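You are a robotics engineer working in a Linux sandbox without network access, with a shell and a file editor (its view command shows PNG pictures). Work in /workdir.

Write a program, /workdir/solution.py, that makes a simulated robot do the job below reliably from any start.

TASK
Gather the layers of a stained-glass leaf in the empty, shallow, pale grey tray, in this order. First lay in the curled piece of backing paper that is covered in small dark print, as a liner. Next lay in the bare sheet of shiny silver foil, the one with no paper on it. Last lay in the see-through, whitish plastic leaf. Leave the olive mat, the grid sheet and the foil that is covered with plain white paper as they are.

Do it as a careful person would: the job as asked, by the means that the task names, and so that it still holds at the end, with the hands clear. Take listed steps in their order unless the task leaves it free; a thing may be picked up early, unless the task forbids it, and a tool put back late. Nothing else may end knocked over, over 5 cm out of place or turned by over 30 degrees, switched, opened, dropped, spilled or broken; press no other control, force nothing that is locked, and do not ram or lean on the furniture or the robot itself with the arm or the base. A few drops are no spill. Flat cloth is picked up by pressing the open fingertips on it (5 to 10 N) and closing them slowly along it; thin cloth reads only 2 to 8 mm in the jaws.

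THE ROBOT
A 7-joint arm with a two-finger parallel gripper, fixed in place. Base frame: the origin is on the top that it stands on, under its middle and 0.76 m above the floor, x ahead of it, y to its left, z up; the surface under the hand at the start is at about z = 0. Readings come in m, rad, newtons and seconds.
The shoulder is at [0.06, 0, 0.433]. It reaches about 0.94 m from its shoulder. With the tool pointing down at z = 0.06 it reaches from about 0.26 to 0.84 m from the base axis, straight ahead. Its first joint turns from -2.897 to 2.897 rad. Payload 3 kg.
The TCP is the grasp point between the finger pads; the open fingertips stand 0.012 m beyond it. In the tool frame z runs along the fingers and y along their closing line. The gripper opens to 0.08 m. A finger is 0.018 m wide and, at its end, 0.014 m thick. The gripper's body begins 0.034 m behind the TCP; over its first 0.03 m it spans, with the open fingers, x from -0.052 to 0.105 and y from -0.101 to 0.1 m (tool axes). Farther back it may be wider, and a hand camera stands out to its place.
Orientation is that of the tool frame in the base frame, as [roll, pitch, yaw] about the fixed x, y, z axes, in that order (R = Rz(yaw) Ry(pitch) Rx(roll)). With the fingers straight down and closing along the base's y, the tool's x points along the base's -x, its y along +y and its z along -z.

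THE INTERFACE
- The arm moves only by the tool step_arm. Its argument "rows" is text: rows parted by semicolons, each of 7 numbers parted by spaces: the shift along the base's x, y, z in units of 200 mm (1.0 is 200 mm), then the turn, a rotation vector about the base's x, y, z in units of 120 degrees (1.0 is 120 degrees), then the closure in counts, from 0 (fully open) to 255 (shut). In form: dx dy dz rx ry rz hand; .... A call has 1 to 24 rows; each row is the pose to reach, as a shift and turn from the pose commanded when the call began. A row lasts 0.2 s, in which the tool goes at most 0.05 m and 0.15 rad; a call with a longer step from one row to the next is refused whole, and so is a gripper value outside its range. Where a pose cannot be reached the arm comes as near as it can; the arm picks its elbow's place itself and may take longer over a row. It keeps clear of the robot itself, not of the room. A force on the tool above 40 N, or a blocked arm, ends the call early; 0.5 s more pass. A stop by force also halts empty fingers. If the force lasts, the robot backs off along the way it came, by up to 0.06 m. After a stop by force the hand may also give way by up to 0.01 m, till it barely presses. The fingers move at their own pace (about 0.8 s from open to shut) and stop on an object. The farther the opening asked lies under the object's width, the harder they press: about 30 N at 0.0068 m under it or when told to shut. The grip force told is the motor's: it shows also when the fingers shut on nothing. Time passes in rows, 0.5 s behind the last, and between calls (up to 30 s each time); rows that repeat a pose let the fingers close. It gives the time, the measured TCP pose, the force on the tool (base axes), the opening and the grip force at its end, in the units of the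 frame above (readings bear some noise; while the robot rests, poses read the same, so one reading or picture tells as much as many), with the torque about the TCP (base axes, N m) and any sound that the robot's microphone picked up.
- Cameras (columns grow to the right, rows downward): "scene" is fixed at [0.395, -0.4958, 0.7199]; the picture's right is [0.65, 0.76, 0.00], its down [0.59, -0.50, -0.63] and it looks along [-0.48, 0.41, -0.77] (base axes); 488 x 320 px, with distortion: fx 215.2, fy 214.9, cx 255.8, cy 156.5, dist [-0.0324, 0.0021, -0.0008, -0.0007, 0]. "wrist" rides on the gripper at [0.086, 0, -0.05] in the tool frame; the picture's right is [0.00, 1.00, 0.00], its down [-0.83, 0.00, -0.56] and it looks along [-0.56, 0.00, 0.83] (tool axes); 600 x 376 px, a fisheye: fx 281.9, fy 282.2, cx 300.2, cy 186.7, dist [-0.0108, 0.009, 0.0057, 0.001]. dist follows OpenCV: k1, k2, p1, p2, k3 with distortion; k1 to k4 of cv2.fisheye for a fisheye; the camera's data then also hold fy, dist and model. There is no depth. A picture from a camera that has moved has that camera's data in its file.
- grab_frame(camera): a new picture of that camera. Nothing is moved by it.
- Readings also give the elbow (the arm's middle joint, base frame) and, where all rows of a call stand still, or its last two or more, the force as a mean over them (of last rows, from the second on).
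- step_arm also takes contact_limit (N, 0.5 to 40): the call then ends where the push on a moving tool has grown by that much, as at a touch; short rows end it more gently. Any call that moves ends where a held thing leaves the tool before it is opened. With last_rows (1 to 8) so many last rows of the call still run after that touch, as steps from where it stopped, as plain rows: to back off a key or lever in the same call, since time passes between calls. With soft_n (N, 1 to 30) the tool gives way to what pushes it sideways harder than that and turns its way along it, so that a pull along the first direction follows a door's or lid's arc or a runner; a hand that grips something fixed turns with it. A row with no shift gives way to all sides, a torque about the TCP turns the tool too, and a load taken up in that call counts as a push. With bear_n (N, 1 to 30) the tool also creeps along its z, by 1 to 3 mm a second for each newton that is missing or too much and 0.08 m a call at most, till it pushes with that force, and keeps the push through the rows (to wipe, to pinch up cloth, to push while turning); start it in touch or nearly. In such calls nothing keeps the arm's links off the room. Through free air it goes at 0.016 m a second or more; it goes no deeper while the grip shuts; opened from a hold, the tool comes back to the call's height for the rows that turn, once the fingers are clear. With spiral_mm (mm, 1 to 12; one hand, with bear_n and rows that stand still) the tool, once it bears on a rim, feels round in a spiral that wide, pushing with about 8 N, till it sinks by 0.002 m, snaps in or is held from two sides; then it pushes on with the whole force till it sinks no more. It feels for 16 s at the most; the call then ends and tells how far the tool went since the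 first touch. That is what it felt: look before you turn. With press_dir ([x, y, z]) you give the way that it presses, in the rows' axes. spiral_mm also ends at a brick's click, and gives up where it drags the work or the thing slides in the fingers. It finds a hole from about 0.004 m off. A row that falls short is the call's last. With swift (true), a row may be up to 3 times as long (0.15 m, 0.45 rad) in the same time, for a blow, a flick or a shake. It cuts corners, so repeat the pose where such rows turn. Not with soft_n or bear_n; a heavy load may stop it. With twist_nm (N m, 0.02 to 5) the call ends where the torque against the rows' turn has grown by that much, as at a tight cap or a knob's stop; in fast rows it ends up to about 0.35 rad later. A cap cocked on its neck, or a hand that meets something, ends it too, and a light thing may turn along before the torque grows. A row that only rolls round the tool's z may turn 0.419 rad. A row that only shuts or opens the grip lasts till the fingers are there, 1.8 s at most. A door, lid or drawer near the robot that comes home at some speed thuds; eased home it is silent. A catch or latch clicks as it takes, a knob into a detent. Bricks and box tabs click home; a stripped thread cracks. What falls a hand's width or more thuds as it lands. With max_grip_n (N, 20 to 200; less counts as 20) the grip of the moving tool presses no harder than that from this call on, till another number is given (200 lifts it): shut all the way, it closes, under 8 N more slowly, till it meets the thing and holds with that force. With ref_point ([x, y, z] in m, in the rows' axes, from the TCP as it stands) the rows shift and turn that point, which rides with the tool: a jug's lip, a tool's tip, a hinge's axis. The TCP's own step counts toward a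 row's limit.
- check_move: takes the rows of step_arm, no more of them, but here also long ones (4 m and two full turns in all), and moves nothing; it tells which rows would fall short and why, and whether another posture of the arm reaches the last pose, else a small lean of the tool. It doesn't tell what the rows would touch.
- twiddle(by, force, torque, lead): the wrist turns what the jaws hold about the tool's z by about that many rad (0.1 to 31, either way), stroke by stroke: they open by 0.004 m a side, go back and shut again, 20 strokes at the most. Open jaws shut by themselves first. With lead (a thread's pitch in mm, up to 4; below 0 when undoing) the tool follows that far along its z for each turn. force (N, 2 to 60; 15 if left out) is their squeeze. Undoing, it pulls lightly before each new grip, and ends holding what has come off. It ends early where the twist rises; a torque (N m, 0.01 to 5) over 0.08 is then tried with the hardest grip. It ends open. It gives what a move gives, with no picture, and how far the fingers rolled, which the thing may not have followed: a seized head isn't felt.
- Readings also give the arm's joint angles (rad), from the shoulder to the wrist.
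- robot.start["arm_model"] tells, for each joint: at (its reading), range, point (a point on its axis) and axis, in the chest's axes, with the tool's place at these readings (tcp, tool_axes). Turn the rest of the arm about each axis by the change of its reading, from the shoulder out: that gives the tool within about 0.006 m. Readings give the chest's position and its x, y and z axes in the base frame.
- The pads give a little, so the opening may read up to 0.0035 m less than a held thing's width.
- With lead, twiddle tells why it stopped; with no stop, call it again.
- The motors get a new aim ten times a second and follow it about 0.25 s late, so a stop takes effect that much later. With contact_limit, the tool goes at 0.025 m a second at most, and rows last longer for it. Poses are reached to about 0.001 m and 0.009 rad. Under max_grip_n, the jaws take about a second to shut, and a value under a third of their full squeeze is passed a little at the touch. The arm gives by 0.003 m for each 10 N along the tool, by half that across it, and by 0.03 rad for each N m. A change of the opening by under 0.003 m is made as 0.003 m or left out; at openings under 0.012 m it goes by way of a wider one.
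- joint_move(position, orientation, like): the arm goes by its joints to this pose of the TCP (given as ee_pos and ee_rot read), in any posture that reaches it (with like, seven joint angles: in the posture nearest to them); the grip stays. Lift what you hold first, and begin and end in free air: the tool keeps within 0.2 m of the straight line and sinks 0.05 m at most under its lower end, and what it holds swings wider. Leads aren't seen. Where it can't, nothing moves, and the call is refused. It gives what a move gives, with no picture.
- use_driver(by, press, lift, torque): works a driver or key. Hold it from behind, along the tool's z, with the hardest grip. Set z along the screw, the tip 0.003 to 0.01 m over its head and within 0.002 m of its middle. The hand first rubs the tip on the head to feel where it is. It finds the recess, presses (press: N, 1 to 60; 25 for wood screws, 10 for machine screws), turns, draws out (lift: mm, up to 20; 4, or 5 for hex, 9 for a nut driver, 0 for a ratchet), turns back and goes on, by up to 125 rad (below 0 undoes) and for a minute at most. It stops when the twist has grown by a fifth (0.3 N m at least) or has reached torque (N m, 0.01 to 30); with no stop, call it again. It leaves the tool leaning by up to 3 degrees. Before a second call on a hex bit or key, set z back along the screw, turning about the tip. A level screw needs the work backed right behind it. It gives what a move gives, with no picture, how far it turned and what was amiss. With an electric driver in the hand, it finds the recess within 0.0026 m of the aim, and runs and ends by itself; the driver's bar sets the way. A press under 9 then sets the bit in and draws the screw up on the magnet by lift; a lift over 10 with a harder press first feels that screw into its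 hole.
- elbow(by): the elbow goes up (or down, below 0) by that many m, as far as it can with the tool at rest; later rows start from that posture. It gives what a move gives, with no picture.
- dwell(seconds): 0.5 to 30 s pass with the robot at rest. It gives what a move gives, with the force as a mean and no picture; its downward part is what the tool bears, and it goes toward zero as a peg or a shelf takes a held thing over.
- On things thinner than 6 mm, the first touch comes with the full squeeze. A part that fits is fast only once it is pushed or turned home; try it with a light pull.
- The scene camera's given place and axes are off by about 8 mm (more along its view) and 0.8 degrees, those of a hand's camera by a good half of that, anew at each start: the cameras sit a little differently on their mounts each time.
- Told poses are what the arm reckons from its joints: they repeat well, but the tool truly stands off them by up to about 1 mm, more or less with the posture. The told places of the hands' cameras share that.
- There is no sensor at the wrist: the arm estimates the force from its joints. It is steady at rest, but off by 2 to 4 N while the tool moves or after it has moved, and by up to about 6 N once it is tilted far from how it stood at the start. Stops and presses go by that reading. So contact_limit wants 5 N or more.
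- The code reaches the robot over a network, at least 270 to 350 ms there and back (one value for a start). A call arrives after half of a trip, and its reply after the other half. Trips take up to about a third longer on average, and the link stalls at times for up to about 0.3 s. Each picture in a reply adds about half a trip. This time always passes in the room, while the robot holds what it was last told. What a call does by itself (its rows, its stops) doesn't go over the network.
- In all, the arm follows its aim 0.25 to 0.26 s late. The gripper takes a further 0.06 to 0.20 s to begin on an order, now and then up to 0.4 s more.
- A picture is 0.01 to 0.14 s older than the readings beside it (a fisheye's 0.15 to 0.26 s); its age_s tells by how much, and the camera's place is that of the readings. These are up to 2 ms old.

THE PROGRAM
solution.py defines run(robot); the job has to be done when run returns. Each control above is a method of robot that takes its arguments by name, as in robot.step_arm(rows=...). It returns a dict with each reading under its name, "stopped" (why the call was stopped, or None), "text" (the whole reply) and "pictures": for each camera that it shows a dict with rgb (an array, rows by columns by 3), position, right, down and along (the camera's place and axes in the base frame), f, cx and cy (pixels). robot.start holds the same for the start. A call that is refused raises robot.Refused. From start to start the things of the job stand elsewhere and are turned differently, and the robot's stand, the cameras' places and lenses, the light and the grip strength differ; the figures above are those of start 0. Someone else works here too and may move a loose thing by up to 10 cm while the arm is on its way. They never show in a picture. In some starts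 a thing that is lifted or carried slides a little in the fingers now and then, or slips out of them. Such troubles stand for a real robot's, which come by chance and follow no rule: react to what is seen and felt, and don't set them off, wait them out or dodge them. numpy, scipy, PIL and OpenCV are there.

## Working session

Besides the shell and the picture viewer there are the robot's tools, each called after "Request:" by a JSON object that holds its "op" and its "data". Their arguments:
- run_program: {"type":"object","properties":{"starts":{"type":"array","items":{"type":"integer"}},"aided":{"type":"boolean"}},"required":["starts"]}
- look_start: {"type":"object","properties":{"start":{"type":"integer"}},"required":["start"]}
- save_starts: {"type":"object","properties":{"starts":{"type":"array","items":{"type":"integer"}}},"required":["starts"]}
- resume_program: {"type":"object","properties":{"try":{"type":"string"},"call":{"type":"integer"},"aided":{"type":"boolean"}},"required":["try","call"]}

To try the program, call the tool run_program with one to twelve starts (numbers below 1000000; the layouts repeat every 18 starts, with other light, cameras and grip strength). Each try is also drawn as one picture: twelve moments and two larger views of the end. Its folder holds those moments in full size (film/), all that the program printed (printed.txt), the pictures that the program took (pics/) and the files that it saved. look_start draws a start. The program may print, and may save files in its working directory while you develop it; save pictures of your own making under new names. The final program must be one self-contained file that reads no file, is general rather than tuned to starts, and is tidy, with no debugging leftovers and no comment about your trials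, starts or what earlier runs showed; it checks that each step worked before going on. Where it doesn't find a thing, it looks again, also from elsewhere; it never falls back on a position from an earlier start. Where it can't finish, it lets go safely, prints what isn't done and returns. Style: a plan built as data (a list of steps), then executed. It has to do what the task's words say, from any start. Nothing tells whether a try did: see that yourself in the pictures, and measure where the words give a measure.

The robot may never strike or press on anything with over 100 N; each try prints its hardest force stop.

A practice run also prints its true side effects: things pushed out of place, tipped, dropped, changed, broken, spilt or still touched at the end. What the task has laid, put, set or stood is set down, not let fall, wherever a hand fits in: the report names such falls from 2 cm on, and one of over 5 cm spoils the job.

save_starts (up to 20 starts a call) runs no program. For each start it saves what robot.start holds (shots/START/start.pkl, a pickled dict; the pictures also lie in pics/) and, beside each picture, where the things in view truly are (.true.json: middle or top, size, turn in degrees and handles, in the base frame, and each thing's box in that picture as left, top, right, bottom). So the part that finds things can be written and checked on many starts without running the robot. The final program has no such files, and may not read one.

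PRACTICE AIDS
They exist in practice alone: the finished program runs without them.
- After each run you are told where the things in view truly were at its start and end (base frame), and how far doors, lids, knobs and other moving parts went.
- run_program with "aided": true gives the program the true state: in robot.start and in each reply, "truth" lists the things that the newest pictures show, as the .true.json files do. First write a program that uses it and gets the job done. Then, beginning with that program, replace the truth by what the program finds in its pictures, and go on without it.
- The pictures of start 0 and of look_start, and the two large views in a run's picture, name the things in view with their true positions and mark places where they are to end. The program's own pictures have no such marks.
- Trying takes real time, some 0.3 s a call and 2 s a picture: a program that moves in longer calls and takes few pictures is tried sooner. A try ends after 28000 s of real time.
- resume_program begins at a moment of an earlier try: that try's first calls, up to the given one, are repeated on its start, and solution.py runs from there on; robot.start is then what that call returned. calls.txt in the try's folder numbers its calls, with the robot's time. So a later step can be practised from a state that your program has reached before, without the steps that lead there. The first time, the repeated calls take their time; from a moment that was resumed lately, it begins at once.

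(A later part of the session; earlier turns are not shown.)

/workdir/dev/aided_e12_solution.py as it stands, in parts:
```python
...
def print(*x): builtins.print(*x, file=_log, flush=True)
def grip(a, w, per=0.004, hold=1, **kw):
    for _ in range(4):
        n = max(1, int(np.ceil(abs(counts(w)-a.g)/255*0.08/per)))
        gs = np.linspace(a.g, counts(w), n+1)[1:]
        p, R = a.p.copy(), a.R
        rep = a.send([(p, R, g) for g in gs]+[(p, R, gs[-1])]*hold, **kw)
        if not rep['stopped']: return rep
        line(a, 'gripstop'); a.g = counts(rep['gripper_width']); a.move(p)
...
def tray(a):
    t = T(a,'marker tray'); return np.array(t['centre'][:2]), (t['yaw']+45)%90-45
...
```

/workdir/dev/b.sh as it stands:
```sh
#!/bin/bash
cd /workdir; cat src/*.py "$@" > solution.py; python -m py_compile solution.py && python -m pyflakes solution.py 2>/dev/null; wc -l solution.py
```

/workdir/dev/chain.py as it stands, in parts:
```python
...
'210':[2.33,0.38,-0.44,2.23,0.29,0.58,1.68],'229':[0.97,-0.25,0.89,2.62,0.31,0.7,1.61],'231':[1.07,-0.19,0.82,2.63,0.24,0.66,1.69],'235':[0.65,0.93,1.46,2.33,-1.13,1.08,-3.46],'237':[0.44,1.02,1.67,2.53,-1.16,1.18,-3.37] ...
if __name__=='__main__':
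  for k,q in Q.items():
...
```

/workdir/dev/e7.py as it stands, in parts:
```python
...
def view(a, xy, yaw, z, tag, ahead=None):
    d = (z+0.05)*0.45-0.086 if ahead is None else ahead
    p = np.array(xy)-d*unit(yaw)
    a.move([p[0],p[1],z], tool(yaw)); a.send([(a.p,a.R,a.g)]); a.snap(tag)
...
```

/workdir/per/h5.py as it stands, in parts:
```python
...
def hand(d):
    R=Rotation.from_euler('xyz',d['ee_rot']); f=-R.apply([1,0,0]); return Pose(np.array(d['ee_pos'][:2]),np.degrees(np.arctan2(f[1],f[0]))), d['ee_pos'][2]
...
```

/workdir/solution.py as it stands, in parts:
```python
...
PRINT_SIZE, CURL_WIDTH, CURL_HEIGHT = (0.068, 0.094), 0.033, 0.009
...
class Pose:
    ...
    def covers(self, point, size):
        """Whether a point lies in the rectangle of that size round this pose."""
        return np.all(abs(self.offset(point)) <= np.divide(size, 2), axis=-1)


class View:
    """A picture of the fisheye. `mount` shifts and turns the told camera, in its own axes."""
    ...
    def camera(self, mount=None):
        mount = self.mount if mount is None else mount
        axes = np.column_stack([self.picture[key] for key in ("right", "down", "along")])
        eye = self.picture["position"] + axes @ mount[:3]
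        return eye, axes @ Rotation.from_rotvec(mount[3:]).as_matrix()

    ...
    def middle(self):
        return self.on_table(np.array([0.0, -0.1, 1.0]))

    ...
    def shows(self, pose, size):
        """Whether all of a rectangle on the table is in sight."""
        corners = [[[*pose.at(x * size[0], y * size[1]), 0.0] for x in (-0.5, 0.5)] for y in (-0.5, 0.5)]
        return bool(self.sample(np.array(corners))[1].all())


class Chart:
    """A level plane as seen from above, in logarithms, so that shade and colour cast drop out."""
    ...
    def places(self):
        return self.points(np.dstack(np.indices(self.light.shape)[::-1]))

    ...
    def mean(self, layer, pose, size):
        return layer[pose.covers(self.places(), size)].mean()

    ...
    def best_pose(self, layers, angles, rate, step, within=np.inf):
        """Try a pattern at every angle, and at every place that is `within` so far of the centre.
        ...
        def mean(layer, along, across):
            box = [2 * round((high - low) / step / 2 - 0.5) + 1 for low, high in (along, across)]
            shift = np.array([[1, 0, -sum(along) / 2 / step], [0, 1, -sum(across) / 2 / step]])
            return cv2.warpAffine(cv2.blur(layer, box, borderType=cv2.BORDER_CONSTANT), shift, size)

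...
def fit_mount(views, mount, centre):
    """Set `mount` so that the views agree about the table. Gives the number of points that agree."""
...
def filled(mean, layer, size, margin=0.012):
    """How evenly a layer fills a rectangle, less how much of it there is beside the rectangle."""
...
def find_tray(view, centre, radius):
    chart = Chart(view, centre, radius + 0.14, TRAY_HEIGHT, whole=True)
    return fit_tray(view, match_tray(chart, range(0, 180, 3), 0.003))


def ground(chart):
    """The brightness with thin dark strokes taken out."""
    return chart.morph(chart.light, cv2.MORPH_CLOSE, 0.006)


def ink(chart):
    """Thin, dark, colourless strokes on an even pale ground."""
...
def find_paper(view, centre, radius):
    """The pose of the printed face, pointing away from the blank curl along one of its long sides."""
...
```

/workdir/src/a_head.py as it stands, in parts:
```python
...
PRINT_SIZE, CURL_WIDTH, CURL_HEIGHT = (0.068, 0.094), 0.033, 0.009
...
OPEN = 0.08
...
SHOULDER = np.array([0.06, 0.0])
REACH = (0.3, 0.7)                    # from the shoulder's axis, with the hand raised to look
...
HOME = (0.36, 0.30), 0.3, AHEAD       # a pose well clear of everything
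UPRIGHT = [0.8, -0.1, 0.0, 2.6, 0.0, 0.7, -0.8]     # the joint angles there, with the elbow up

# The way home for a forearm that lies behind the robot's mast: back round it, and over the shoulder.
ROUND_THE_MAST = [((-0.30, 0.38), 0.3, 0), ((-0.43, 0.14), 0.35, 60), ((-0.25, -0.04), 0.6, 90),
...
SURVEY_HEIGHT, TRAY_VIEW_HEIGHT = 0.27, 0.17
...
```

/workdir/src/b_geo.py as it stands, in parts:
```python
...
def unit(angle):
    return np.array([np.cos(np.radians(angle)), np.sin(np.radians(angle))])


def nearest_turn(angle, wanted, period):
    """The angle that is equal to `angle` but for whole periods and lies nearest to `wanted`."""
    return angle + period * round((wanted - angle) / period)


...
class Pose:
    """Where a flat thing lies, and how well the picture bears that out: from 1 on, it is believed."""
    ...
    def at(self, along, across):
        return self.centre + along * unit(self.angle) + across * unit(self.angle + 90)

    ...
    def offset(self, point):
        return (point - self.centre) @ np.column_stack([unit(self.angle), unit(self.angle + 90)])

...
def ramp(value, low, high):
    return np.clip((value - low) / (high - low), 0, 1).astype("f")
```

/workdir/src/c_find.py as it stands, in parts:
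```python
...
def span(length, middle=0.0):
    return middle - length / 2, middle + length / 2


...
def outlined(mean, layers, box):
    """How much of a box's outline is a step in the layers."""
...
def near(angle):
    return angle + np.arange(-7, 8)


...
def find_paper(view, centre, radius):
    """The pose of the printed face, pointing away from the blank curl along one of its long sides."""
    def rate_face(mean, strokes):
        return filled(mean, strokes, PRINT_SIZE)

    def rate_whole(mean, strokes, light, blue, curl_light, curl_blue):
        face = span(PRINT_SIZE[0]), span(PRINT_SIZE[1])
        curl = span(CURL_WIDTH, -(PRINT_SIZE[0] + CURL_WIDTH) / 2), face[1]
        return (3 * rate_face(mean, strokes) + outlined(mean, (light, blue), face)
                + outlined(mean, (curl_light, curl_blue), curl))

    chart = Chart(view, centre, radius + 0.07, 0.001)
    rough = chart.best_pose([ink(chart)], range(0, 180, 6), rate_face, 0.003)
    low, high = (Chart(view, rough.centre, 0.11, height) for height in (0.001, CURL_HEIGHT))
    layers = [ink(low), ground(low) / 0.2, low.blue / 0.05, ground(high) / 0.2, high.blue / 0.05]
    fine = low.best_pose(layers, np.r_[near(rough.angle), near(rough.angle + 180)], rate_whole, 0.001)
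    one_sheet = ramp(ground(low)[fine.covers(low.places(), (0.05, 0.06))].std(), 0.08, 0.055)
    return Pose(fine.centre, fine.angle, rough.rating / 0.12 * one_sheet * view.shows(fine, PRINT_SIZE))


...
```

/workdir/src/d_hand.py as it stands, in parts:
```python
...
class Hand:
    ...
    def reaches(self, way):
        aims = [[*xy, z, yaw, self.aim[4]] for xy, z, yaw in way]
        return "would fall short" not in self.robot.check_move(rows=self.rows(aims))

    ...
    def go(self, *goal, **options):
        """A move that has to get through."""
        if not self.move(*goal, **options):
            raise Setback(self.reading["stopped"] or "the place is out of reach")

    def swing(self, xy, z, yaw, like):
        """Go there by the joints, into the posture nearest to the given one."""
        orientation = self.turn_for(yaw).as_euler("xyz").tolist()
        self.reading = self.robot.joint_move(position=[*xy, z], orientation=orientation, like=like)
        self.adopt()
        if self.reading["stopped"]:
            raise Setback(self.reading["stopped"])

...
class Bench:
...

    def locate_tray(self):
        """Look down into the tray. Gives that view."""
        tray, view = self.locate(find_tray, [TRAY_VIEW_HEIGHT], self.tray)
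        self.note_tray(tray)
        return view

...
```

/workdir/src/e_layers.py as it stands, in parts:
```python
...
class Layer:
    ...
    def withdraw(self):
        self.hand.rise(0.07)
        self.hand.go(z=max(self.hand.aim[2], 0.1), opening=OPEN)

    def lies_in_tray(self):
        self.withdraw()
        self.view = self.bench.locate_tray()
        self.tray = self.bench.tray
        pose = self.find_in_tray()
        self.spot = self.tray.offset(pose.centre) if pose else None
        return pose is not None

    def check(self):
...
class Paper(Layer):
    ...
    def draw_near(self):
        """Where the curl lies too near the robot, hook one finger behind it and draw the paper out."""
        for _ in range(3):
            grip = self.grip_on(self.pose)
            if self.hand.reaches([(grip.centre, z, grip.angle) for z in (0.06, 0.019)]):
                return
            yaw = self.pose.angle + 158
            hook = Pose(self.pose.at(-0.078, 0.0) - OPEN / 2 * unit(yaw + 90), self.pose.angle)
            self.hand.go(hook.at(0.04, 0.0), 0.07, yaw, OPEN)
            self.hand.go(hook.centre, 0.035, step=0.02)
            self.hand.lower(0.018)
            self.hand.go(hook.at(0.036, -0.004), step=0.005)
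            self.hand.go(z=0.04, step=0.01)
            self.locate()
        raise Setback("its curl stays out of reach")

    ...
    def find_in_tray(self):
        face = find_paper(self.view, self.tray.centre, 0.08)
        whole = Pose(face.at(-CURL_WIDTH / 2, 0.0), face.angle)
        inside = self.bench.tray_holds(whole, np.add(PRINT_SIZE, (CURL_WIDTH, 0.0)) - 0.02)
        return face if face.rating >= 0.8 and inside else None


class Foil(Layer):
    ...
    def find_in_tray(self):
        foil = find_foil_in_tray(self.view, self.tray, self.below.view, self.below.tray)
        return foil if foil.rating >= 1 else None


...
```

Request:
{"op": "run_program", "data": {"starts": [304], "aided": true}}

```text
start 304: the program ran to its end; ended at 168 s after 111 calls; force stops 0; side effects: none; picture: runs/055_start304/film.png
truly, at the start (base frame, m): printed backing paper middle [0.248, 0.115, 0.004], its own corners [[0.239, 0.068, 0.01], [0.307, 0.069, 0.001], [0.306, 0.163, 0.0], [0.237, 0.162, 0.01]], 77% lying open; marker tray middle [0.184, 0.495, 0.011], turned 83.0 degrees; flat foil piece middle [0.53, 0.05, 0.0], its own corners [[0.464, -0.005, 0.0], [0.603, 0.005, 0.0], [0.596, 0.105, 0.0], [0.457, 0.095, 0.0]], 100% lying open; uncolored acetate leaf middle [0.085, 0.352, 0.0], its own corners [[0.051, 0.343, 0.0], [0.095, 0.317, 0.0], [0.114, 0.36, 0.0], [0.077, 0.386, 0.0]], 100% lying open; card with a powdered leaf middle [0.535, 0.225, 0.0], its own corners [[0.585, 0.149, 0.0], [0.59, 0.297, 0.0], [0.485, 0.301, 0.0], [0.48, 0.153, 0.0]], 100% lying open; marker middle [0.425, 0.211, 0.007], turned -176.0 degrees; brush tip cap middle [0.407, 0.215, 0.007], turned 9.0 degrees; brush tip cap middle [0.428, 0.166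, 0.007], turned -176.0 degrees; fine tip cap middle [0.42, 0.288, 0.007], turned -176.0 degrees; marker middle [0.399, 0.26, 0.007], turned 9.0 degrees; sponge middle [0.525, 0.385, 0.016]; marker middle [0.363, 0.258, 0.008], turned 176.0 degrees; brush tip cap middle [0.36, 0.213, 0.008], turned 176.0 degrees; heat tool switch middle [0.708, 0.279, 0.047], turned to -12.0 degrees (shut -12.0, open 12.0); fine tip cap middle [0.387, 0.336, 0.007], turned 9.0 degrees; marker middle [0.334, 0.224, 0.008], turned 5.0 degrees
truly, at the end (base frame, m): printed backing paper middle [0.248, 0.115, 0.004], its own corners [[0.239, 0.068, 0.01], [0.307, 0.069, 0.001], [0.306, 0.163, 0.0], [0.237, 0.162, 0.01]], 77% lying open; marker tray middle [0.184, 0.495, 0.011], turned 83.0 degrees; flat foil piece middle [0.53, 0.05, 0.0], its own corners [[0.464, -0.005, 0.0], [0.603, 0.005, 0.0], [0.596, 0.105, 0.0], [0.457, 0.095, 0.0]], 100% lying open; uncolored acetate leaf middle [0.085, 0.352, 0.0], its own corners [[0.051, 0.343, 0.0], [0.095, 0.317, 0.0], [0.114, 0.36, 0.0], [0.077, 0.386, 0.0]], 100% lying open; silicone mat middle [0.183, 0.117, 0.001], its own corners [[0.134, 0.024, 0.001], [0.276, 0.068, 0.001], [0.233, 0.21, 0.001], [0.09, 0.166, 0.001]], 100% lying open; white backing paper middle [0.141, 0.145, 0.003], its own corners [[0.08, 0.084, 0.001], [0.171, 0.13, 0.018], [0.207, 0.205, 0.007], [0.06, 0.172, 0.001]], 95% lying open; grid paper sheet middle [0.148, 0.15, 0.0], its own corners [[-0.068, 0.01, 0.0], [0.364, 0.01, 0.0], [0.364, 0.29, 0.0], [-0.068, 0.29, 0.0]], 100% lying open; crinkled foil piece middle [0.136, 0.134, 0.002], its own corners [[0.081, 0.073, 0.0], [0.193, 0.1, 0.004], [0.189, 0.194, 0.004], [0.065, 0.166, 0.001]], 100% lying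 open; brush tip cap middle [0.327, 0.179, 0.008], turned -23.0 degrees; marker middle [0.334, 0.224, 0.008], turned 5.0 degrees; brush tip cap middle [0.36, 0.213, 0.008], turned 176.0 degrees; bone folder middle [0.213, 0.34, 0.003], turned 8.0 degrees; marker middle [0.363, 0.258, 0.008], turned 176.0 degrees; fine tip cap middle [0.347, 0.3, 0.008], turned 28.0 degrees; brush tip cap middle [0.407, 0.215, 0.007], turned 9.0 degrees; brush tip cap middle [0.428, 0.166, 0.007], turned -176.0 degrees
truly, parts that move: heat tool switch turns from -12 (shut) to 12 (open) degrees: -12 at the start, -12 to -12 on the way, -12 at the end; alcohol spray bottle trigger turns from 0 (shut) to 20 (open) degrees: -0 at the start, -0 to -0 on the way, -0 at the end
Could not bring the paper within reach: the place is out of reach
Could not bring the paper within reach: the place is out of reach
Could not bring the paper within reach: the place is out of reach
Could not bring the paper within reach: the place is out of reach
Could not bring the paper within reach: the place is out of reach
Could not bring the paper within reach: the place is out of reach
Not done: bring the paper within reach; pick up the paper; carry the paper to the tray; lay the paper in; see the paper lie in the tray; find the bare foil; pick up the foil; carry the foil to the tray; lay the foil in; smooth the foil out; see the foil lie in the tray; find the plastic leaf; draw the leaf clear of the tray; pick up the leaf; carry the leaf to the tray; lay the leaf in; see the leaf lie in the tray
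```

View /tmp/m.png

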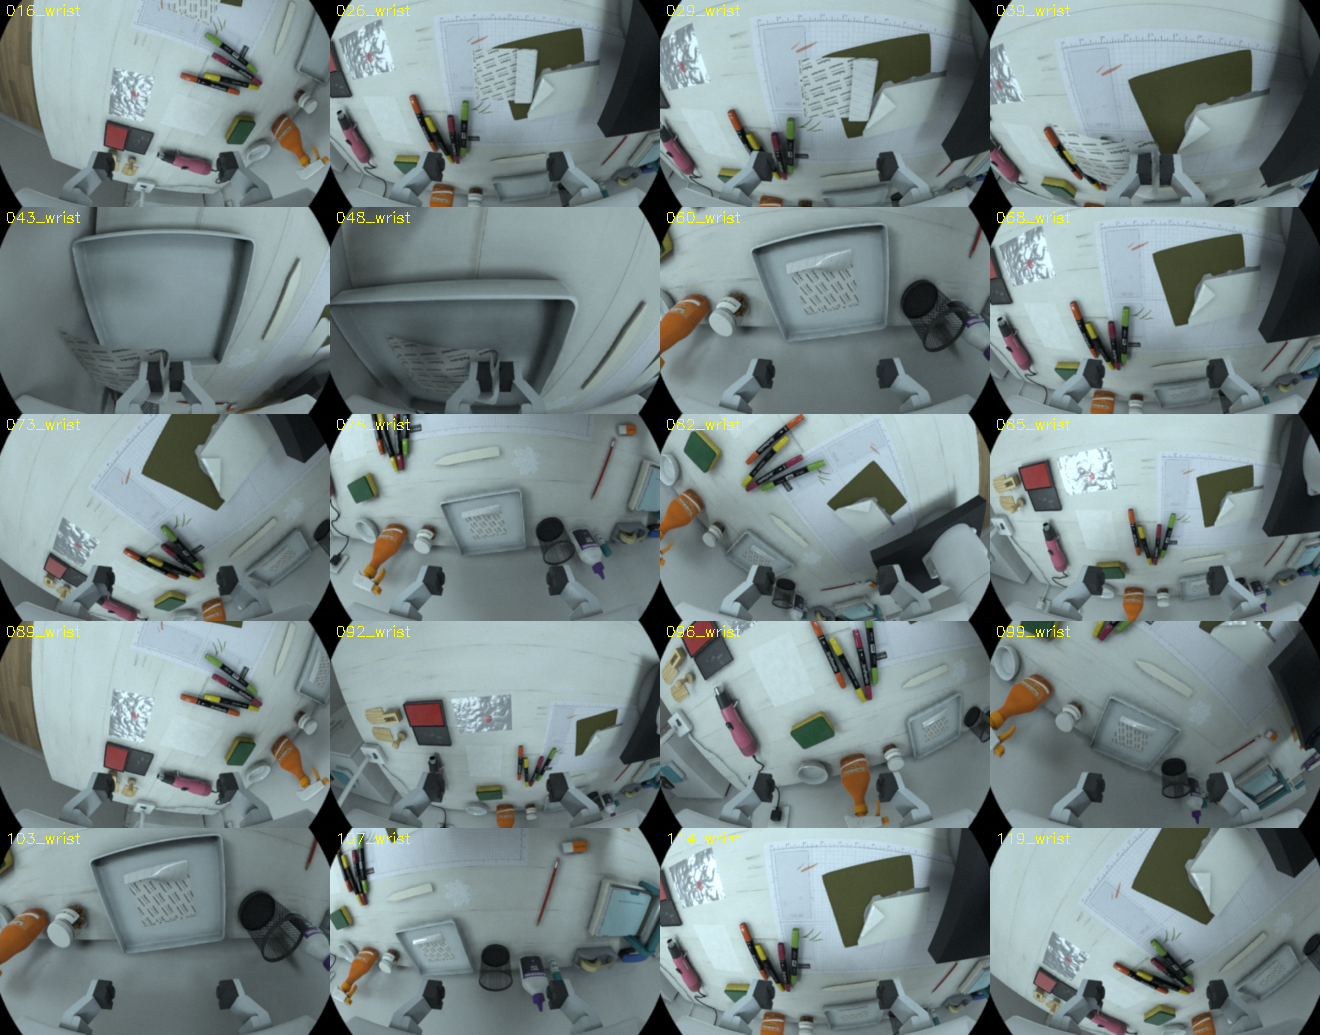

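```bash
cd /workdir; grep -n "bring the paper" -B8 -A14 runs/055_start304/log.txt | cut -c1-330 | head -44; grep "bring\|find_paper" runs/055_start304/q.txt | cut -c1-150 | head -14; cat runs/054_start308/pics/060_wrist.json; ls dev
```

```text
13-    find_paper [240, 356] a318 r0.00 | print c[248,115,4] top11 o0.77 [[239,68,10],[307,69,1],[306,163,0],[237,162,10]]
14-    find_paper [271, 116] a0 r1.64 | print c[248,115,4] top11 o0.77 [[239,68,10],[307,69,1],[306,163,0],[237,162,10]]
15-    find_paper [272, 116] a0 r1.59 | print c[248,115,4] top11 o0.77 [[239,68,10],[307,69,1],[306,163,0],[237,162,10]]
16-    find_paper [564, 65] a68 r0.00 | print c[248,115,4] top11 o0.77 [[239,68,10],[307,69,1],[306,163,0],[237,162,10]]
17-  #16 pic x05_find_paper p[328, 135, 181] w80.0
18-    find_paper [270, 115] a0 r1.82 | print c[248,115,4] top11 o0.77 [[239,68,10],[307,69,1],[306,163,0],[237,162,10]]
19-  #19 pic x06_find_paper p[328, 134, 130] w80.0
20-    find_paper [269, 116] a-1 r1.72 | print c[248,115,4] top11 o0.77 [[239,68,10],[307,69,1],[306,163,0],[237,162,10]]
21:== bring the paper within reach
22-  check would fall short: row 1, 2 (row 1: joint 4, 6 at its end (1 is at the shoulder); short by 0.035 m and 0.0 rad; no clear posture reaches the last pose from here; it does with the tool turned by [0.017,
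23-  #21 t40 p[246.9,153.9,69.5] y157 r+0.0 F[1.0,-0.7,-0.7] w80.0 g0.1   print c[248,115,4] top11 o0.77 [[239,68,10],[307,69,1],[306,163,0],[237,162,10]]
24-  #22 t41 p[214.4,154.3,41.7] y157 r+0.1 F[0.7,-0.1,-1.9] w80.0 g0.1 SHORT  print c[248,115,4] top11 o0.77 [[239,68,10],[307,69,1],[306,163,0],[237,162,10]]
25-!! SETBACK Setback('the place is out of reach')
26-== find the printed paper
27-  #26 t47 p[213.7,154.0,190.5] y157 r-0.1 F[-0.5,-0.7,-1.1] w80.0 g0.0 SHORT  
28-  check would fall short: row 1 (row 1: joint 6, 7 at its end (1 is at the shoulder); short by 0.225 m and 1.134 rad; another posture of the arm reaches the last pose)
29-  check would fall short: row 1, 2, 3, 4, 5 (row 1: joint 5, 6 at its end (1 is at the shoulder); short by 0.259 m and 1.239 rad; another posture of the arm reaches the last pose)
30-  #29 t49 p[219.0,161.0,194.4] y154 r-0.1 F[-1.3,-1.1,-0.5] w80.0 g0.1 SHORT  
31-  joint_move None [0.3598, 0.2999, 0.2994] [0.738, -0.15, 0.049, 2.627, 0.009, 0.668, -0.792]
32-  #33 pic x07_find_paper p[328, 135, 181] w80.0
33-    find_paper [270, 116] a0 r2.00 | print c[248,115,4] top11 o0.77 [[239,68,10],[307,69,1],[306,163,0],[237,162,10]]
34-  #36 pic x08_find_paper p[328, 135, 131] w80.0
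35-    find_paper [269, 115] a-1 r1.73 | print c[248,115,4] top11 o0.77 [[239,68,10],[307,69,1],[306,163,0],[237,162,10]]
36:== bring the paper within reach
37-  check would fall short: row 1, 2 (row 1: joint 4, 6 at its end (1 is at the shoulder); short by 0.035 m and 0.0 rad; no clear posture reaches the last pose from here; it does with the tool turned by [0.017,
38-  #38 t64 p[247.7,152.4,70.4] y157 r-0.1 F[0.4,-1.1,-0.3] w80.0 g0.1   print c[248,115,4] top11 o0.77 [[239,68,10],[307,69,1],[306,163,0],[237,162,10]]
39-  #39 t65 p[213.4,153.8,41.7] y157 r-0.0 F[1.5,-0.3,-0.5] w80.0 g0.0 SHORT  print c[248,115,4] top11 o0.77 [[239,68,10],[307,69,1],[306,163,0],[237,162,10]]
40-!! SETBACK Setback('the place is out of reach')
41-== find the printed paper
42-  #43 t71 p[212.3,153.3,189.9] y157 r+0.1 F[-0.5,-2.1,-2.0] w80.0 g0.2 SHORT  
43-  check would fall short: row 1 (row 1: joint 6, 7 at its end (1 is at the shoulder); short by 0.227 m and 1.134 rad; another posture of the arm reaches the last pose)
44-  check would fall short: row 1, 2, 3, 4, 5 (row 1: joint 5, 6 at its end (1 is at the shoulder); short by 0.249 m and 1.204 rad; another posture of the arm reaches the last pose)
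45-  #46 t73 p[218.8,159.9,193.6] y154 r-0.2 F[-1.6,-2.7,-0.9] w80.0 g0.0 SHORT  
46-  joint_move None [0.36, 0.2999, 0.2998] [0.75, -0.152, 0.037, 2.628, 0.01, 0.663, -0.796]
47-  #50 pic x09_find_paper p[328, 134, 180] w80.0
48-    find_paper [270, 115] a0 r2.00 | print c[248,115,4] top11 o0.77 [[239,68,10],[307,69,1],[306,163,0],[237,162,10]]
49-  #53 pic x10_find_paper p[328, 134, 130] w80.0
50-    find_paper [269, 115] a1 r1.73 | print c[248,115,4] top11 o0.77 [[239,68,10],[307,69,1],[306,163,0],[237,162,10]]
51:== bring the paper within reach
52-  check would fall short: row 1, 2 (row 1: joint 4, 6 at its end (1 is at the shoulder); short by 0.033 m and 0.0 rad; no clear posture reaches the last pose from here; it does with the tool turned by [0.0, 0
53-  #55 t88 p[245.8,151.3,70.6] y159 r+0.0 F[0.6,-0.9,-1.0] w80.0 g0.1   print c[248,115,4] top11 o0.77 [[239,68,10],[307,69,1],[306,163,0],[237,162,10]]
54-  #56 t90 p[213.9,151.2,44.0] y159 r+0.0 F[0.3,-1.4,0.8] w80.0 g0.0 SHORT  print c[248,115,4] top11 o0.77 [[239,68,10],[307,69,1],[306,163,0],[237,162,10]]
55-!! SETBACK Setback('the place is out of reach')
56-== find the printed paper
14 find_paper [328, 135, 180] 90 [0.44, -0.05, 0.04, 3.03, 0.03, 0.16, -1.13] [0.12, 0.03, 0.75]
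15 find_paper [328, 135, 181] 90 [0.44, -0.05, 0.03, 3.03, 0.03, 0.16, -1.12] [0.12, 0.03, 0.75]
17 find_paper [328, 134, 130] 90 [0.45, 0.21, 0.01, 2.98, -0.0, -0.04, -1.1] [0.19, 0.06, 0.73]
18 find_paper [328, 134, 130] 90 [0.45, 0.21, 0.01, 2.98, -0.0, -0.05, -1.1] [0.19, 0.06, 0.73]
21 bring_paper [247, 154, 70] 157 [0.86, 0.55, -0.22, 3.0, -0.29, -0.42, -1.81] [0.23, 0.16, 0.66]
22 bring_paper [214, 154, 42] 157 [0.78, 0.72, 0.0, 3.0, 0.0, -0.58, -1.96] [0.25, 0.19, 0.62]
23 bring_paper [214, 154, 104] 157 [0.07, 0.6, 0.87, 3.04, 1.0, -0.53, -2.83] [0.28, 0.08, 0.67]
24 bring_paper [214, 154, 104] 157 [0.07, 0.6, 0.87, 3.04, 1.0, -0.53, -2.83] [0.28, 0.08, 0.66]
25 bring_paper [214, 154, 104] 157 [0.07, 0.6, 0.87, 3.04, 1.0, -0.53, -2.83] [0.28, 0.08, 0.66]
26 find_paper [214, 154, 190] 157 [-0.51, 0.53, 1.58, 2.93, 1.91, -0.57, -3.65] [0.24, -0.01, 0.71]
29 find_paper [219, 161, 194] 154 [-0.5, 0.53, 1.57, 2.89, 1.96, -0.58, -3.65] [0.24, -0.0, 0.71]
31 find_paper [327, 135, 181] 90 [0.6, -0.05, -0.13, 3.03, -0.0, 0.16, -1.11] [0.12, 0.03, 0.75]
32 find_paper [328, 135, 181] 90 [0.59, -0.05, -0.13, 3.03, -0.01, 0.16, -1.1] [0.12, 0.03, 0.75]
34 find_paper [328, 134, 131] 90 [0.46, 0.21, 0.08, 2.97, 0.28, -0.04, -1.32] [0.19, 0.07, 0.72]
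{"position": [0.2269, 0.4672, 0.2203], "right": [-1.0, -0.0027, -0.0006], "down": [-0.0025, 0.8243, 0.5662], "along": [-0.0011, 0.5662, -0.8243], "f": 281.9, "cx": 300.2, "cy": 186.7, "fy": 282.2, "dist": [-0.0108, 0.009, 0.0057, 0.001], "model": "fisheye", "age_s": 0.189}aided_e12_solution.py
b.sh
chain.py
common.py
e1.py
e10.py
e11.py
e12.py
e2.py
e3.py
e4.py
e5.py
e6.py
e7.py
e8.py
e9.py
fk.py
geo.py
lib.py
mk.sh
mont.py
probe1.py
probe2.py
probe3.py
probe4.py
probe5.py
spy.py
tw1.py
tw2.py
tw3.py
tw4.py
tw5.py
tw6.py
x_leaf.py
x_leaf2.py
x_leaf3.py
x_smooth.py
x_touch.py
xsum.py
xv1.py
xv2.py
xv3.py
```

```bash
cd /workdir; dev/b.sh; cat > /tmp/ld.py <<'E'
import sys,glob,json,pickle
sys.path.insert(0,'/workdir')
from solution import *
def load(png):
    d=json.load(open(png[:-4]+'.json')); d={k:(np.array(v) if isinstance(v,list) else v) for k,v in d.items()}
    d['rgb']=np.ascontiguousarray(cv2.imread(png)[...,::-1]); return d
def views(run):
    fs=sorted(glob.glob(f'/workdir/runs/{run}/pics/*wrist.png')); mount=np.zeros(6)
    V={int(f.split('/')[-1][:3]):View(load(f),mount) for f in fs}
    ks=[k for k in V if k][:4]; vs=[V[k] for k in ks]
    fit_mount(vs,mount,np.mean([v.middle() for v in vs],axis=0)); return V
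def parts(view,centre,radius):
    p=find_paper(view,centre,radius)
    chart=Chart(view,centre,radius+0.07,0.001)
    rough=chart.best_pose([ink(chart)],range(0,180,6),lambda m,s:filled(m,s,PRINT_SIZE),0.003)
    low=Chart(view,rough.centre,0.11,0.001)
    return p,rough.rating/0.12,ground(low)[p.covers(low.places(),(0.05,0.06))].std(),view.shows(p,PRINT_SIZE)
E
cat > /tmp/t1.py <<'E'
from ld import *
V=views('054_start308')
for k,v in V.items():
    if k<50: continue
    eye=v.camera()[0]
    if eye[1]>0.4 or k in (78,):
        t=find_tray(v,np.array([0.224,0.564]),0.05)
        p,r,s,sh=parts(v,t.centre,0.08); print(k,np.round(eye,3),np.round(t.centre,3),round(t.rating,2),'|',np.round(p.centre,3),p.angle,round(p.rating,2),round(r,2),round(s,3),sh)
E
cd /tmp; python3 t1.py; sed -n 45,140p /workdir/runs/054_start308/calls.txt | awk '{printf "%s:%s ", $1, substr($4,1,5)}'
```

```text
983 solution.py
60 [0.226 0.458 0.224] [0.225 0.564] 1.95 | [0.223 0.579] 103.0 1.26 1.26 0.028 True
78 [0.199 0.324 0.325] [0.226 0.563] 1.61 | [0.224 0.58 ] 103.0 0.91 0.91 0.039 True
103 [0.223 0.471 0.235] [0.225 0.564] 1.96 | [0.286 0.533] 73.0 0.0 1.18 0.101 True
165 [0.224 0.473 0.234] [0.226 0.564] 2.07 | [0.284 0.524] 79.0 0.0 1.19 0.156 True
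177 [0.224 0.474 0.235] [0.226 0.564] 2.02 | [0.23 0.57] 65.0 1.17 1.17 0.036 True
201 [0.297 0.504 0.235] [0.226 0.564] 2.18 | [0.223 0.578] 103.0 1.2 1.2 0.03 True
204 [0.297 0.503 0.186] [0.226 0.564] 2.16 | [0.222 0.579] 103.0 1.27 1.27 0.029 True
214 [0.188 0.52  0.16 ] [0.12  0.544] 0.42 | [0.302 0.69 ] 250.0 0.0 0.65 0.044 False
217 [0.12 0.55 0.16] [0.225 0.564] 0.99 | [0.176 0.667] 234.0 0.14 0.64 0.074 True
221 [0.168 0.513 0.084] [0.23  0.566] 0.62 | [0.157 0.668] 88.0 0.0 1.33 0.7 False
231 [0.226 0.46  0.225] [0.226 0.565] 2.02 | [0.222 0.582] 100.0 1.22 1.22 0.031 True
251 [0.242 0.461 0.154] [0.225 0.565] 1.97 | [0.265 0.472] 253.0 0.0 0.3 0.263 False
255 [0.237 0.494 0.105] [0.225 0.566] 1.24 | [0.163 0.626] 185.0 0.0 0.66 0.236 False
269 [0.224 0.46  0.225] [0.226 0.564] 2.19 | [0.066 0.564] 209.0 0.0 0.2 0.666 True
290 [0.244 0.461 0.121] [0.225 0.565] 1.71 | [0.247 0.493] 331.0 0.0 0.28 0.246 False
294 [0.242 0.498 0.101] [0.226 0.567] 1.06 | [0.301 0.468] 273.0 0.0 0.23 0.118 False
305 [0.225 0.458 0.225] [0.226 0.564] 2.17 | [0.273 0.544] 181.0 0.0 0.23 0.107 True
45:step_ 46:step_ 47:grab_ 48:step_ 49:step_ 50:step_ 51:step_ 52:step_ 53:grab_ 54:step_ 55:step_ 56:step_ 57:grab_ 58:step_ 59:step_ 60:step_ 61:grab_ 62:step_ 63:step_ 64:grab_ 65:step_ 66:step_ 67:grab_ 68:step_ 69:step_ 70:grab_ 71:step_ 72:step_ 73:grab_ 74:step_ 75:step_ 76:grab_ 77:step_ 78:step_ 79:grab_ 80:step_ 81:step_ 82:grab_ 83:step_ 84:step_ 85:step_ 86:grab_ 87:step_ 88:step_ 89:step_ 90:step_ 91:step_ 92:grab_ 93:step_ 94:step_ 95:step_ 96:grab_ 97:step_ 98:step_ 99:step_ 100:grab_ 101:step_ 102:step_ 103:grab_ 104:step_ 105:step_ 106:grab_ 107:step_ 108:step_ 109:grab_ 110:step_ 111:step_ 112:grab_ 113:step_ 114:step_ 115:grab_ 116:step_ 117:step_ 118:grab_ 119:step_ 120:step_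 121:grab_ 122:step_ 123:step_ 124:grab_ 125:check 126:step_ 127:step_ 128:step_ 129:step_ 130:step_ 131:check 132:step_ 133:joint 134:step_ 135:step_ 136:grab_ 137:step_ 138:step_ 139:step_ 140:grab_ 
```

View /workdir/runs/054_start308/pics/060_wrist.png

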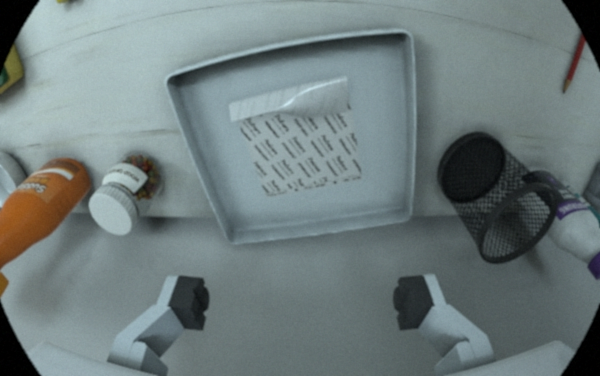

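```bash
cd /workdir; nproc; ls runs/*/x*_find_paper.pkl runs/*/x*_see_paper.pkl runs/*/x*_bring_paper.pkl 2>/dev/null | wc -l; python3 - <<'E'
import pickle,glob
d=pickle.load(open(glob.glob('/workdir/runs/050_start235/x*_see_paper.pkl')[0],'rb'))
print([t for t in d['truth'] if 'printed' in t['name']])
E
ls -d runs/*_start* | wc -l; ls /tmp/*.py
```

```text
2
270
[{'name': 'printed backing paper', 'centre': [0.199, 0.489, 0.007], 'corners': [[0.237, 0.555, 0.004], [0.144, 0.543, 0.004], [0.157, 0.444, 0.006], [0.251, 0.455, 0.01]], 'top_z': 0.021, 'own_corners': [[0.249, 0.465, 0.005], [0.237, 0.555, 0.004], [0.144, 0.543, 0.004], [0.157, 0.475, 0.004]], 'lies_open': 0.78}]
186
/tmp/a.py
/tmp/ih.py
/tmp/ld.py
/tmp/t1.py
/tmp/t_stay.py
```

```bash
cd /tmp; cat > t2.py <<'E'
from ld import *
import time, importlib
from multiprocessing import Pool
cv2.setNumThreads(1)
def truth(d):
    t=[t for t in d['truth'] or [] if 'printed' in t['name']]
    if not t: return None
    c=np.array(t[0]['own_corners'])
    if c[1:3,2].max()>0.008 or t[0]['centre'][2]>0.012: return None
    e=c[2,:2]-c[1,:2]; a=np.degrees(np.arctan2(e[1],e[0]))-90
    return Pose((c[1,:2]+c[2,:2])/2-0.034*unit(a),a)
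def data():
    out=[]
    for f in sorted(glob.glob('/workdir/runs/0[2-9]*/x*_paper.pkl')):
        if not any(k in f for k in ('find_','see_','bring_')) or 'low' in f: continue
        d=pickle.load(open(f,'rb'))
        if 'mount' not in d or d['ee_pos'][2]>0.2: continue
        t=truth(d)
        if t is None: continue
        v=View(d['pic'],d['mount'])
        if not v.shows(t,PRINT_SIZE) or np.linalg.norm(v.middle()-t.centre)>0.12: continue
        out.append((f[14:-4],v,t))
    V=views('054_start308')
    for k in (60,103,165,177,201,204): out.append((f'308/see{k}',V[k],Pose(np.array([0.223,0.579]),103)))
    return out
def degrade(v,rng):
    p=dict(v.picture); im=cv2.GaussianBlur(p['rgb'].astype('f'),(0,0),0.7)*0.8+rng.normal(0,1.5,p['rgb'].shape)
    p['rgb']=np.clip(im,0,255).astype('u1'); return View(p,v.mount)
def fp2(view, centre, radius):
    def rate_face(mean, strokes):
        return filled(mean, strokes, PRINT_SIZE)
    def rate_whole(mean, strokes, light, blue, curl_light, curl_blue):
        face = span(PRINT_SIZE[0]), span(PRINT_SIZE[1])
        curl = span(CURL_WIDTH, -(PRINT_SIZE[0] + CURL_WIDTH) / 2), face[1]
        return (3 * rate_face(mean, strokes) + outlined(mean, (light, blue), face)
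                + outlined(mean, (curl_light, curl_blue), curl))
    chart = Chart(view, centre, radius + 0.07, 0.001)
    rough = chart.best_pose([ink(chart)], range(0, 180, 6), rate_face, 0.003)
    low, high = (Chart(view, rough.centre, 0.11, height) for height in (0.001, CURL_HEIGHT))
    layers = [ink(low), ground(low) / 0.2, low.blue / 0.05, ground(high) / 0.2, high.blue / 0.05]
    fine = low.best_pose(layers, range(0, 360, 4), rate_whole, 0.002, within=0.015)
    fine = low.best_pose(layers, near(fine.angle), rate_whole, 0.001, within=0.015)
    one_sheet = ramp(ground(low)[fine.covers(low.places(), (0.05, 0.06))].std(), 0.08, 0.055)
    return Pose(fine.centre, fine.angle, rough.rating / 0.12 * one_sheet * view.shows(fine, PRINT_SIZE))
D=data()
def one(i):
    n,v,t=D[i]; rng=np.random.default_rng(i); res=[]
    for vv in (v,degrade(v,rng)):
        c=t.centre+rng.normal(0,0.01,2)
        for f in (find_paper,fp2):
            t0=time.time(); p=f(vv,c,0.08)
            res.append((np.linalg.norm(p.centre-t.centre)*1e3,nearest_turn(p.angle-t.angle,0,360),p.rating,time.time()-t0))
    return res
if __name__=='__main__':
    print(len(D))
    R=np.array(Pool(2).map(one,range(len(D))))
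    see=np.array(['see' in d[0] for d in D])
    for name,m in (('table',~see),('tray',see)):
        for j,lab in enumerate(('old','new','old deg','new deg')):
            r=R[m,j]; bad=(r[:,0]>8)|(abs(r[:,1])>8)
            print(name,lab,'n',m.sum(),'bad',bad.sum(),'bad&accepted',(bad&(r[:,2]>=1)).sum(),'r<1',(r[:,2]<1).sum(),'r<.8',(r[:,2]<.8).sum(),'err p50/p95',np.round(np.percentile(r[:,0],[50,95]),1),'t',r[:,3].mean().round(2))
    for i in range(len(D)):
        for j in (1,3):
            r=R[i,j]
            if r[0]>8 or abs(r[1])>8: print(D[i][0],j,np.round(r,2), np.round(R[i,j-1],2))
E
timeout 560 python3 t2.py
```

```text
119
table old n 83 bad 0 bad&accepted 0 r<1 1 r<.8 1 err p50/p95 [1.9 3.1] t 0.37
table new n 83 bad 0 bad&accepted 0 r<1 1 r<.8 1 err p50/p95 [2.  3.1] t 0.48
table old deg n 83 bad 0 bad&accepted 0 r<1 1 r<.8 1 err p50/p95 [1.8 3. ] t 0.37
table new deg n 83 bad 0 bad&accepted 0 r<1 1 r<.8 1 err p50/p95 [1.8 3. ] t 0.48
tray old n 36 bad 2 bad&accepted 1 r<1 1 r<.8 1 err p50/p95 [1.4 5. ] t 0.38
tray new n 36 bad 0 bad&accepted 0 r<1 0 r<.8 0 err p50/p95 [1.1 2.4] t 0.48
tray old deg n 36 bad 2 bad&accepted 0 r<1 2 r<.8 2 err p50/p95 [ 1.3 22.1] t 0.38
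tray new deg n 36 bad 0 bad&accepted 0 r<1 0 r<.8 0 err p50/p95 [1.2 2.3] t 0.49
```

```bash
cd /workdir; python3 - <<'E'
def sub(p,a,b):
    s=open(p).read(); assert s.count(a)==1,(p,a); open(p,'w').write(s.replace(a,b))
sub('src/c_find.py','''    fine = low.best_pose(layers, np.r_[near(rough.angle), near(rough.angle + 180)], rate_whole, 0.001)
''','''    fine = low.best_pose(layers, range(0, 360, 4), rate_whole, 0.002, within=0.015)
    fine = low.best_pose(layers, near(fine.angle), rate_whole, 0.001, within=0.015)
''')
sub('src/a_head.py','''with the elbow up
''','''with the elbow up
ELBOW_ASIDE = [-0.7, -0.8, 2.1, 2.9, 1.8, 0.7, -3.2]    # a posture that reaches nearer to the robot's foot
''')
sub('src/a_head.py','''-0.8]     # the joint''','''-0.8]         # the joint''')
sub('src/e_layers.py','''            if self.hand.reaches([(grip.centre, z, grip.angle) for z in (0.06, 0.019)]):
                return
''','''            way = [(grip.centre, z, grip.angle) for z in (0.06, 0.019)]
            if np.linalg.norm(grip.centre - SHOULDER) > REACH[0] or self.hand.reaches(way):
                return
''')
sub('src/e_layers.py','''            self.hand.go(hook.at(0.04, 0.0), 0.07, yaw, OPEN)
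''','''            self.hand.swing(hook.at(0.04, 0.0), 0.12, yaw, ELBOW_ASIDE)
            self.hand.go(z=0.07, opening=OPEN)
''')
sub('src/e_layers.py','hook.at(0.036, -0.004)','hook.at(0.05, -0.006)')
sub('src/e_layers.py','''        self.withdraw()
        self.view = self.bench.locate_tray()
        self.tray = self.bench.tray
        pose = self.find_in_tray()
        self.spot = self.tray.offset(pose.centre) if pose else None
        return pose is not None
''','''        """Look into the tray and, where the sheet does not show, once more from lower down."""
        self.withdraw()
        for z in (TRAY_VIEW_HEIGHT, TRAY_VIEW_HEIGHT - 0.03):
            self.view = self.bench.locate_tray(z)
            self.tray = self.bench.tray
            pose = self.find_in_tray()
            if pose:
                self.spot = self.tray.offset(pose.centre)
                return True
        return False
''')
sub('src/d_hand.py','''    def locate_tray(self):''','''    def locate_tray(self, z=TRAY_VIEW_HEIGHT):''')
sub('src/d_hand.py','''[TRAY_VIEW_HEIGHT], self.tray)''','''[z], self.tray)''')
E
sed -n 22,36p src/a_head.py; sed -n 50,80p dev/spy.py; dev/b.sh dev/spy.py
```

```text
# The robot.
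OPEN = 0.08
FINGERTIP = 0.012                     # how far the fingertips stand below the TCP
SHOULDER = np.array([0.06, 0.0])
REACH = (0.3, 0.7)                    # from the shoulder's axis, with the hand raised to look
AHEAD = 90.0                          # the yaw that looks across the table
HOME = (0.36, 0.30), 0.3, AHEAD       # a pose well clear of everything
UPRIGHT = [0.8, -0.1, 0.0, 2.6, 0.0, 0.7, -0.8]         # the joint angles there, with the elbow up
ELBOW_ASIDE = [-0.7, -0.8, 2.1, 2.9, 1.8, 0.7, -3.2]    # a posture that reaches nearer to the robot's foot

# The way home for a forearm that lies behind the robot's mast: back round it, and over the shoulder.
ROUND_THE_MAST = [((-0.30, 0.38), 0.3, 0), ((-0.43, 0.14), 0.35, 60), ((-0.25, -0.04), 0.6, 90),
                  ((0.24, 0.06), 0.68, 90), HOME]

def run(robot):
    global build_plan
    spy = _Spy(robot)
    Paper.find = staticmethod(_watch('find_paper', spy, 'printed')); Foil.find = staticmethod(_watch('find_foil', spy, 'flat foil'))
    for n, k in (('find_leaf', 'acetate'), ('fit_tray', 'marker tray'), ('find_foil_in_tray', 'flat foil'), ('find_leaf_in_tray', 'acetate')): _watch(n, spy, k)
    def build(bench):
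        spy.bench = bench; out = []
        for st in _build(bench):
            class A:
                def __init__(s, st): s.st = st
                def __eq__(s, o): return s.st.action == o
                def __call__(s):
                    w = s.st.words; spy.tag = w.split()[0]+'_'+next((k for k in ('paper', 'foil', 'leaf') if k in w), 'tray'); _say('==', w)
                    try: s.st.action()
                    except Exception as e: _say('!! SETBACK', repr(e)[:200]); raise
            out.append(Step(st.words, st.owner, A(st)))
        return out
    build_plan = build
    tweak(robot, spy)
    _run(spy)
    _say('END', *[spy.st(k) for k in ('marker tray', 'printed', 'flat foil', 'acetate')])
1061 solution.py
```

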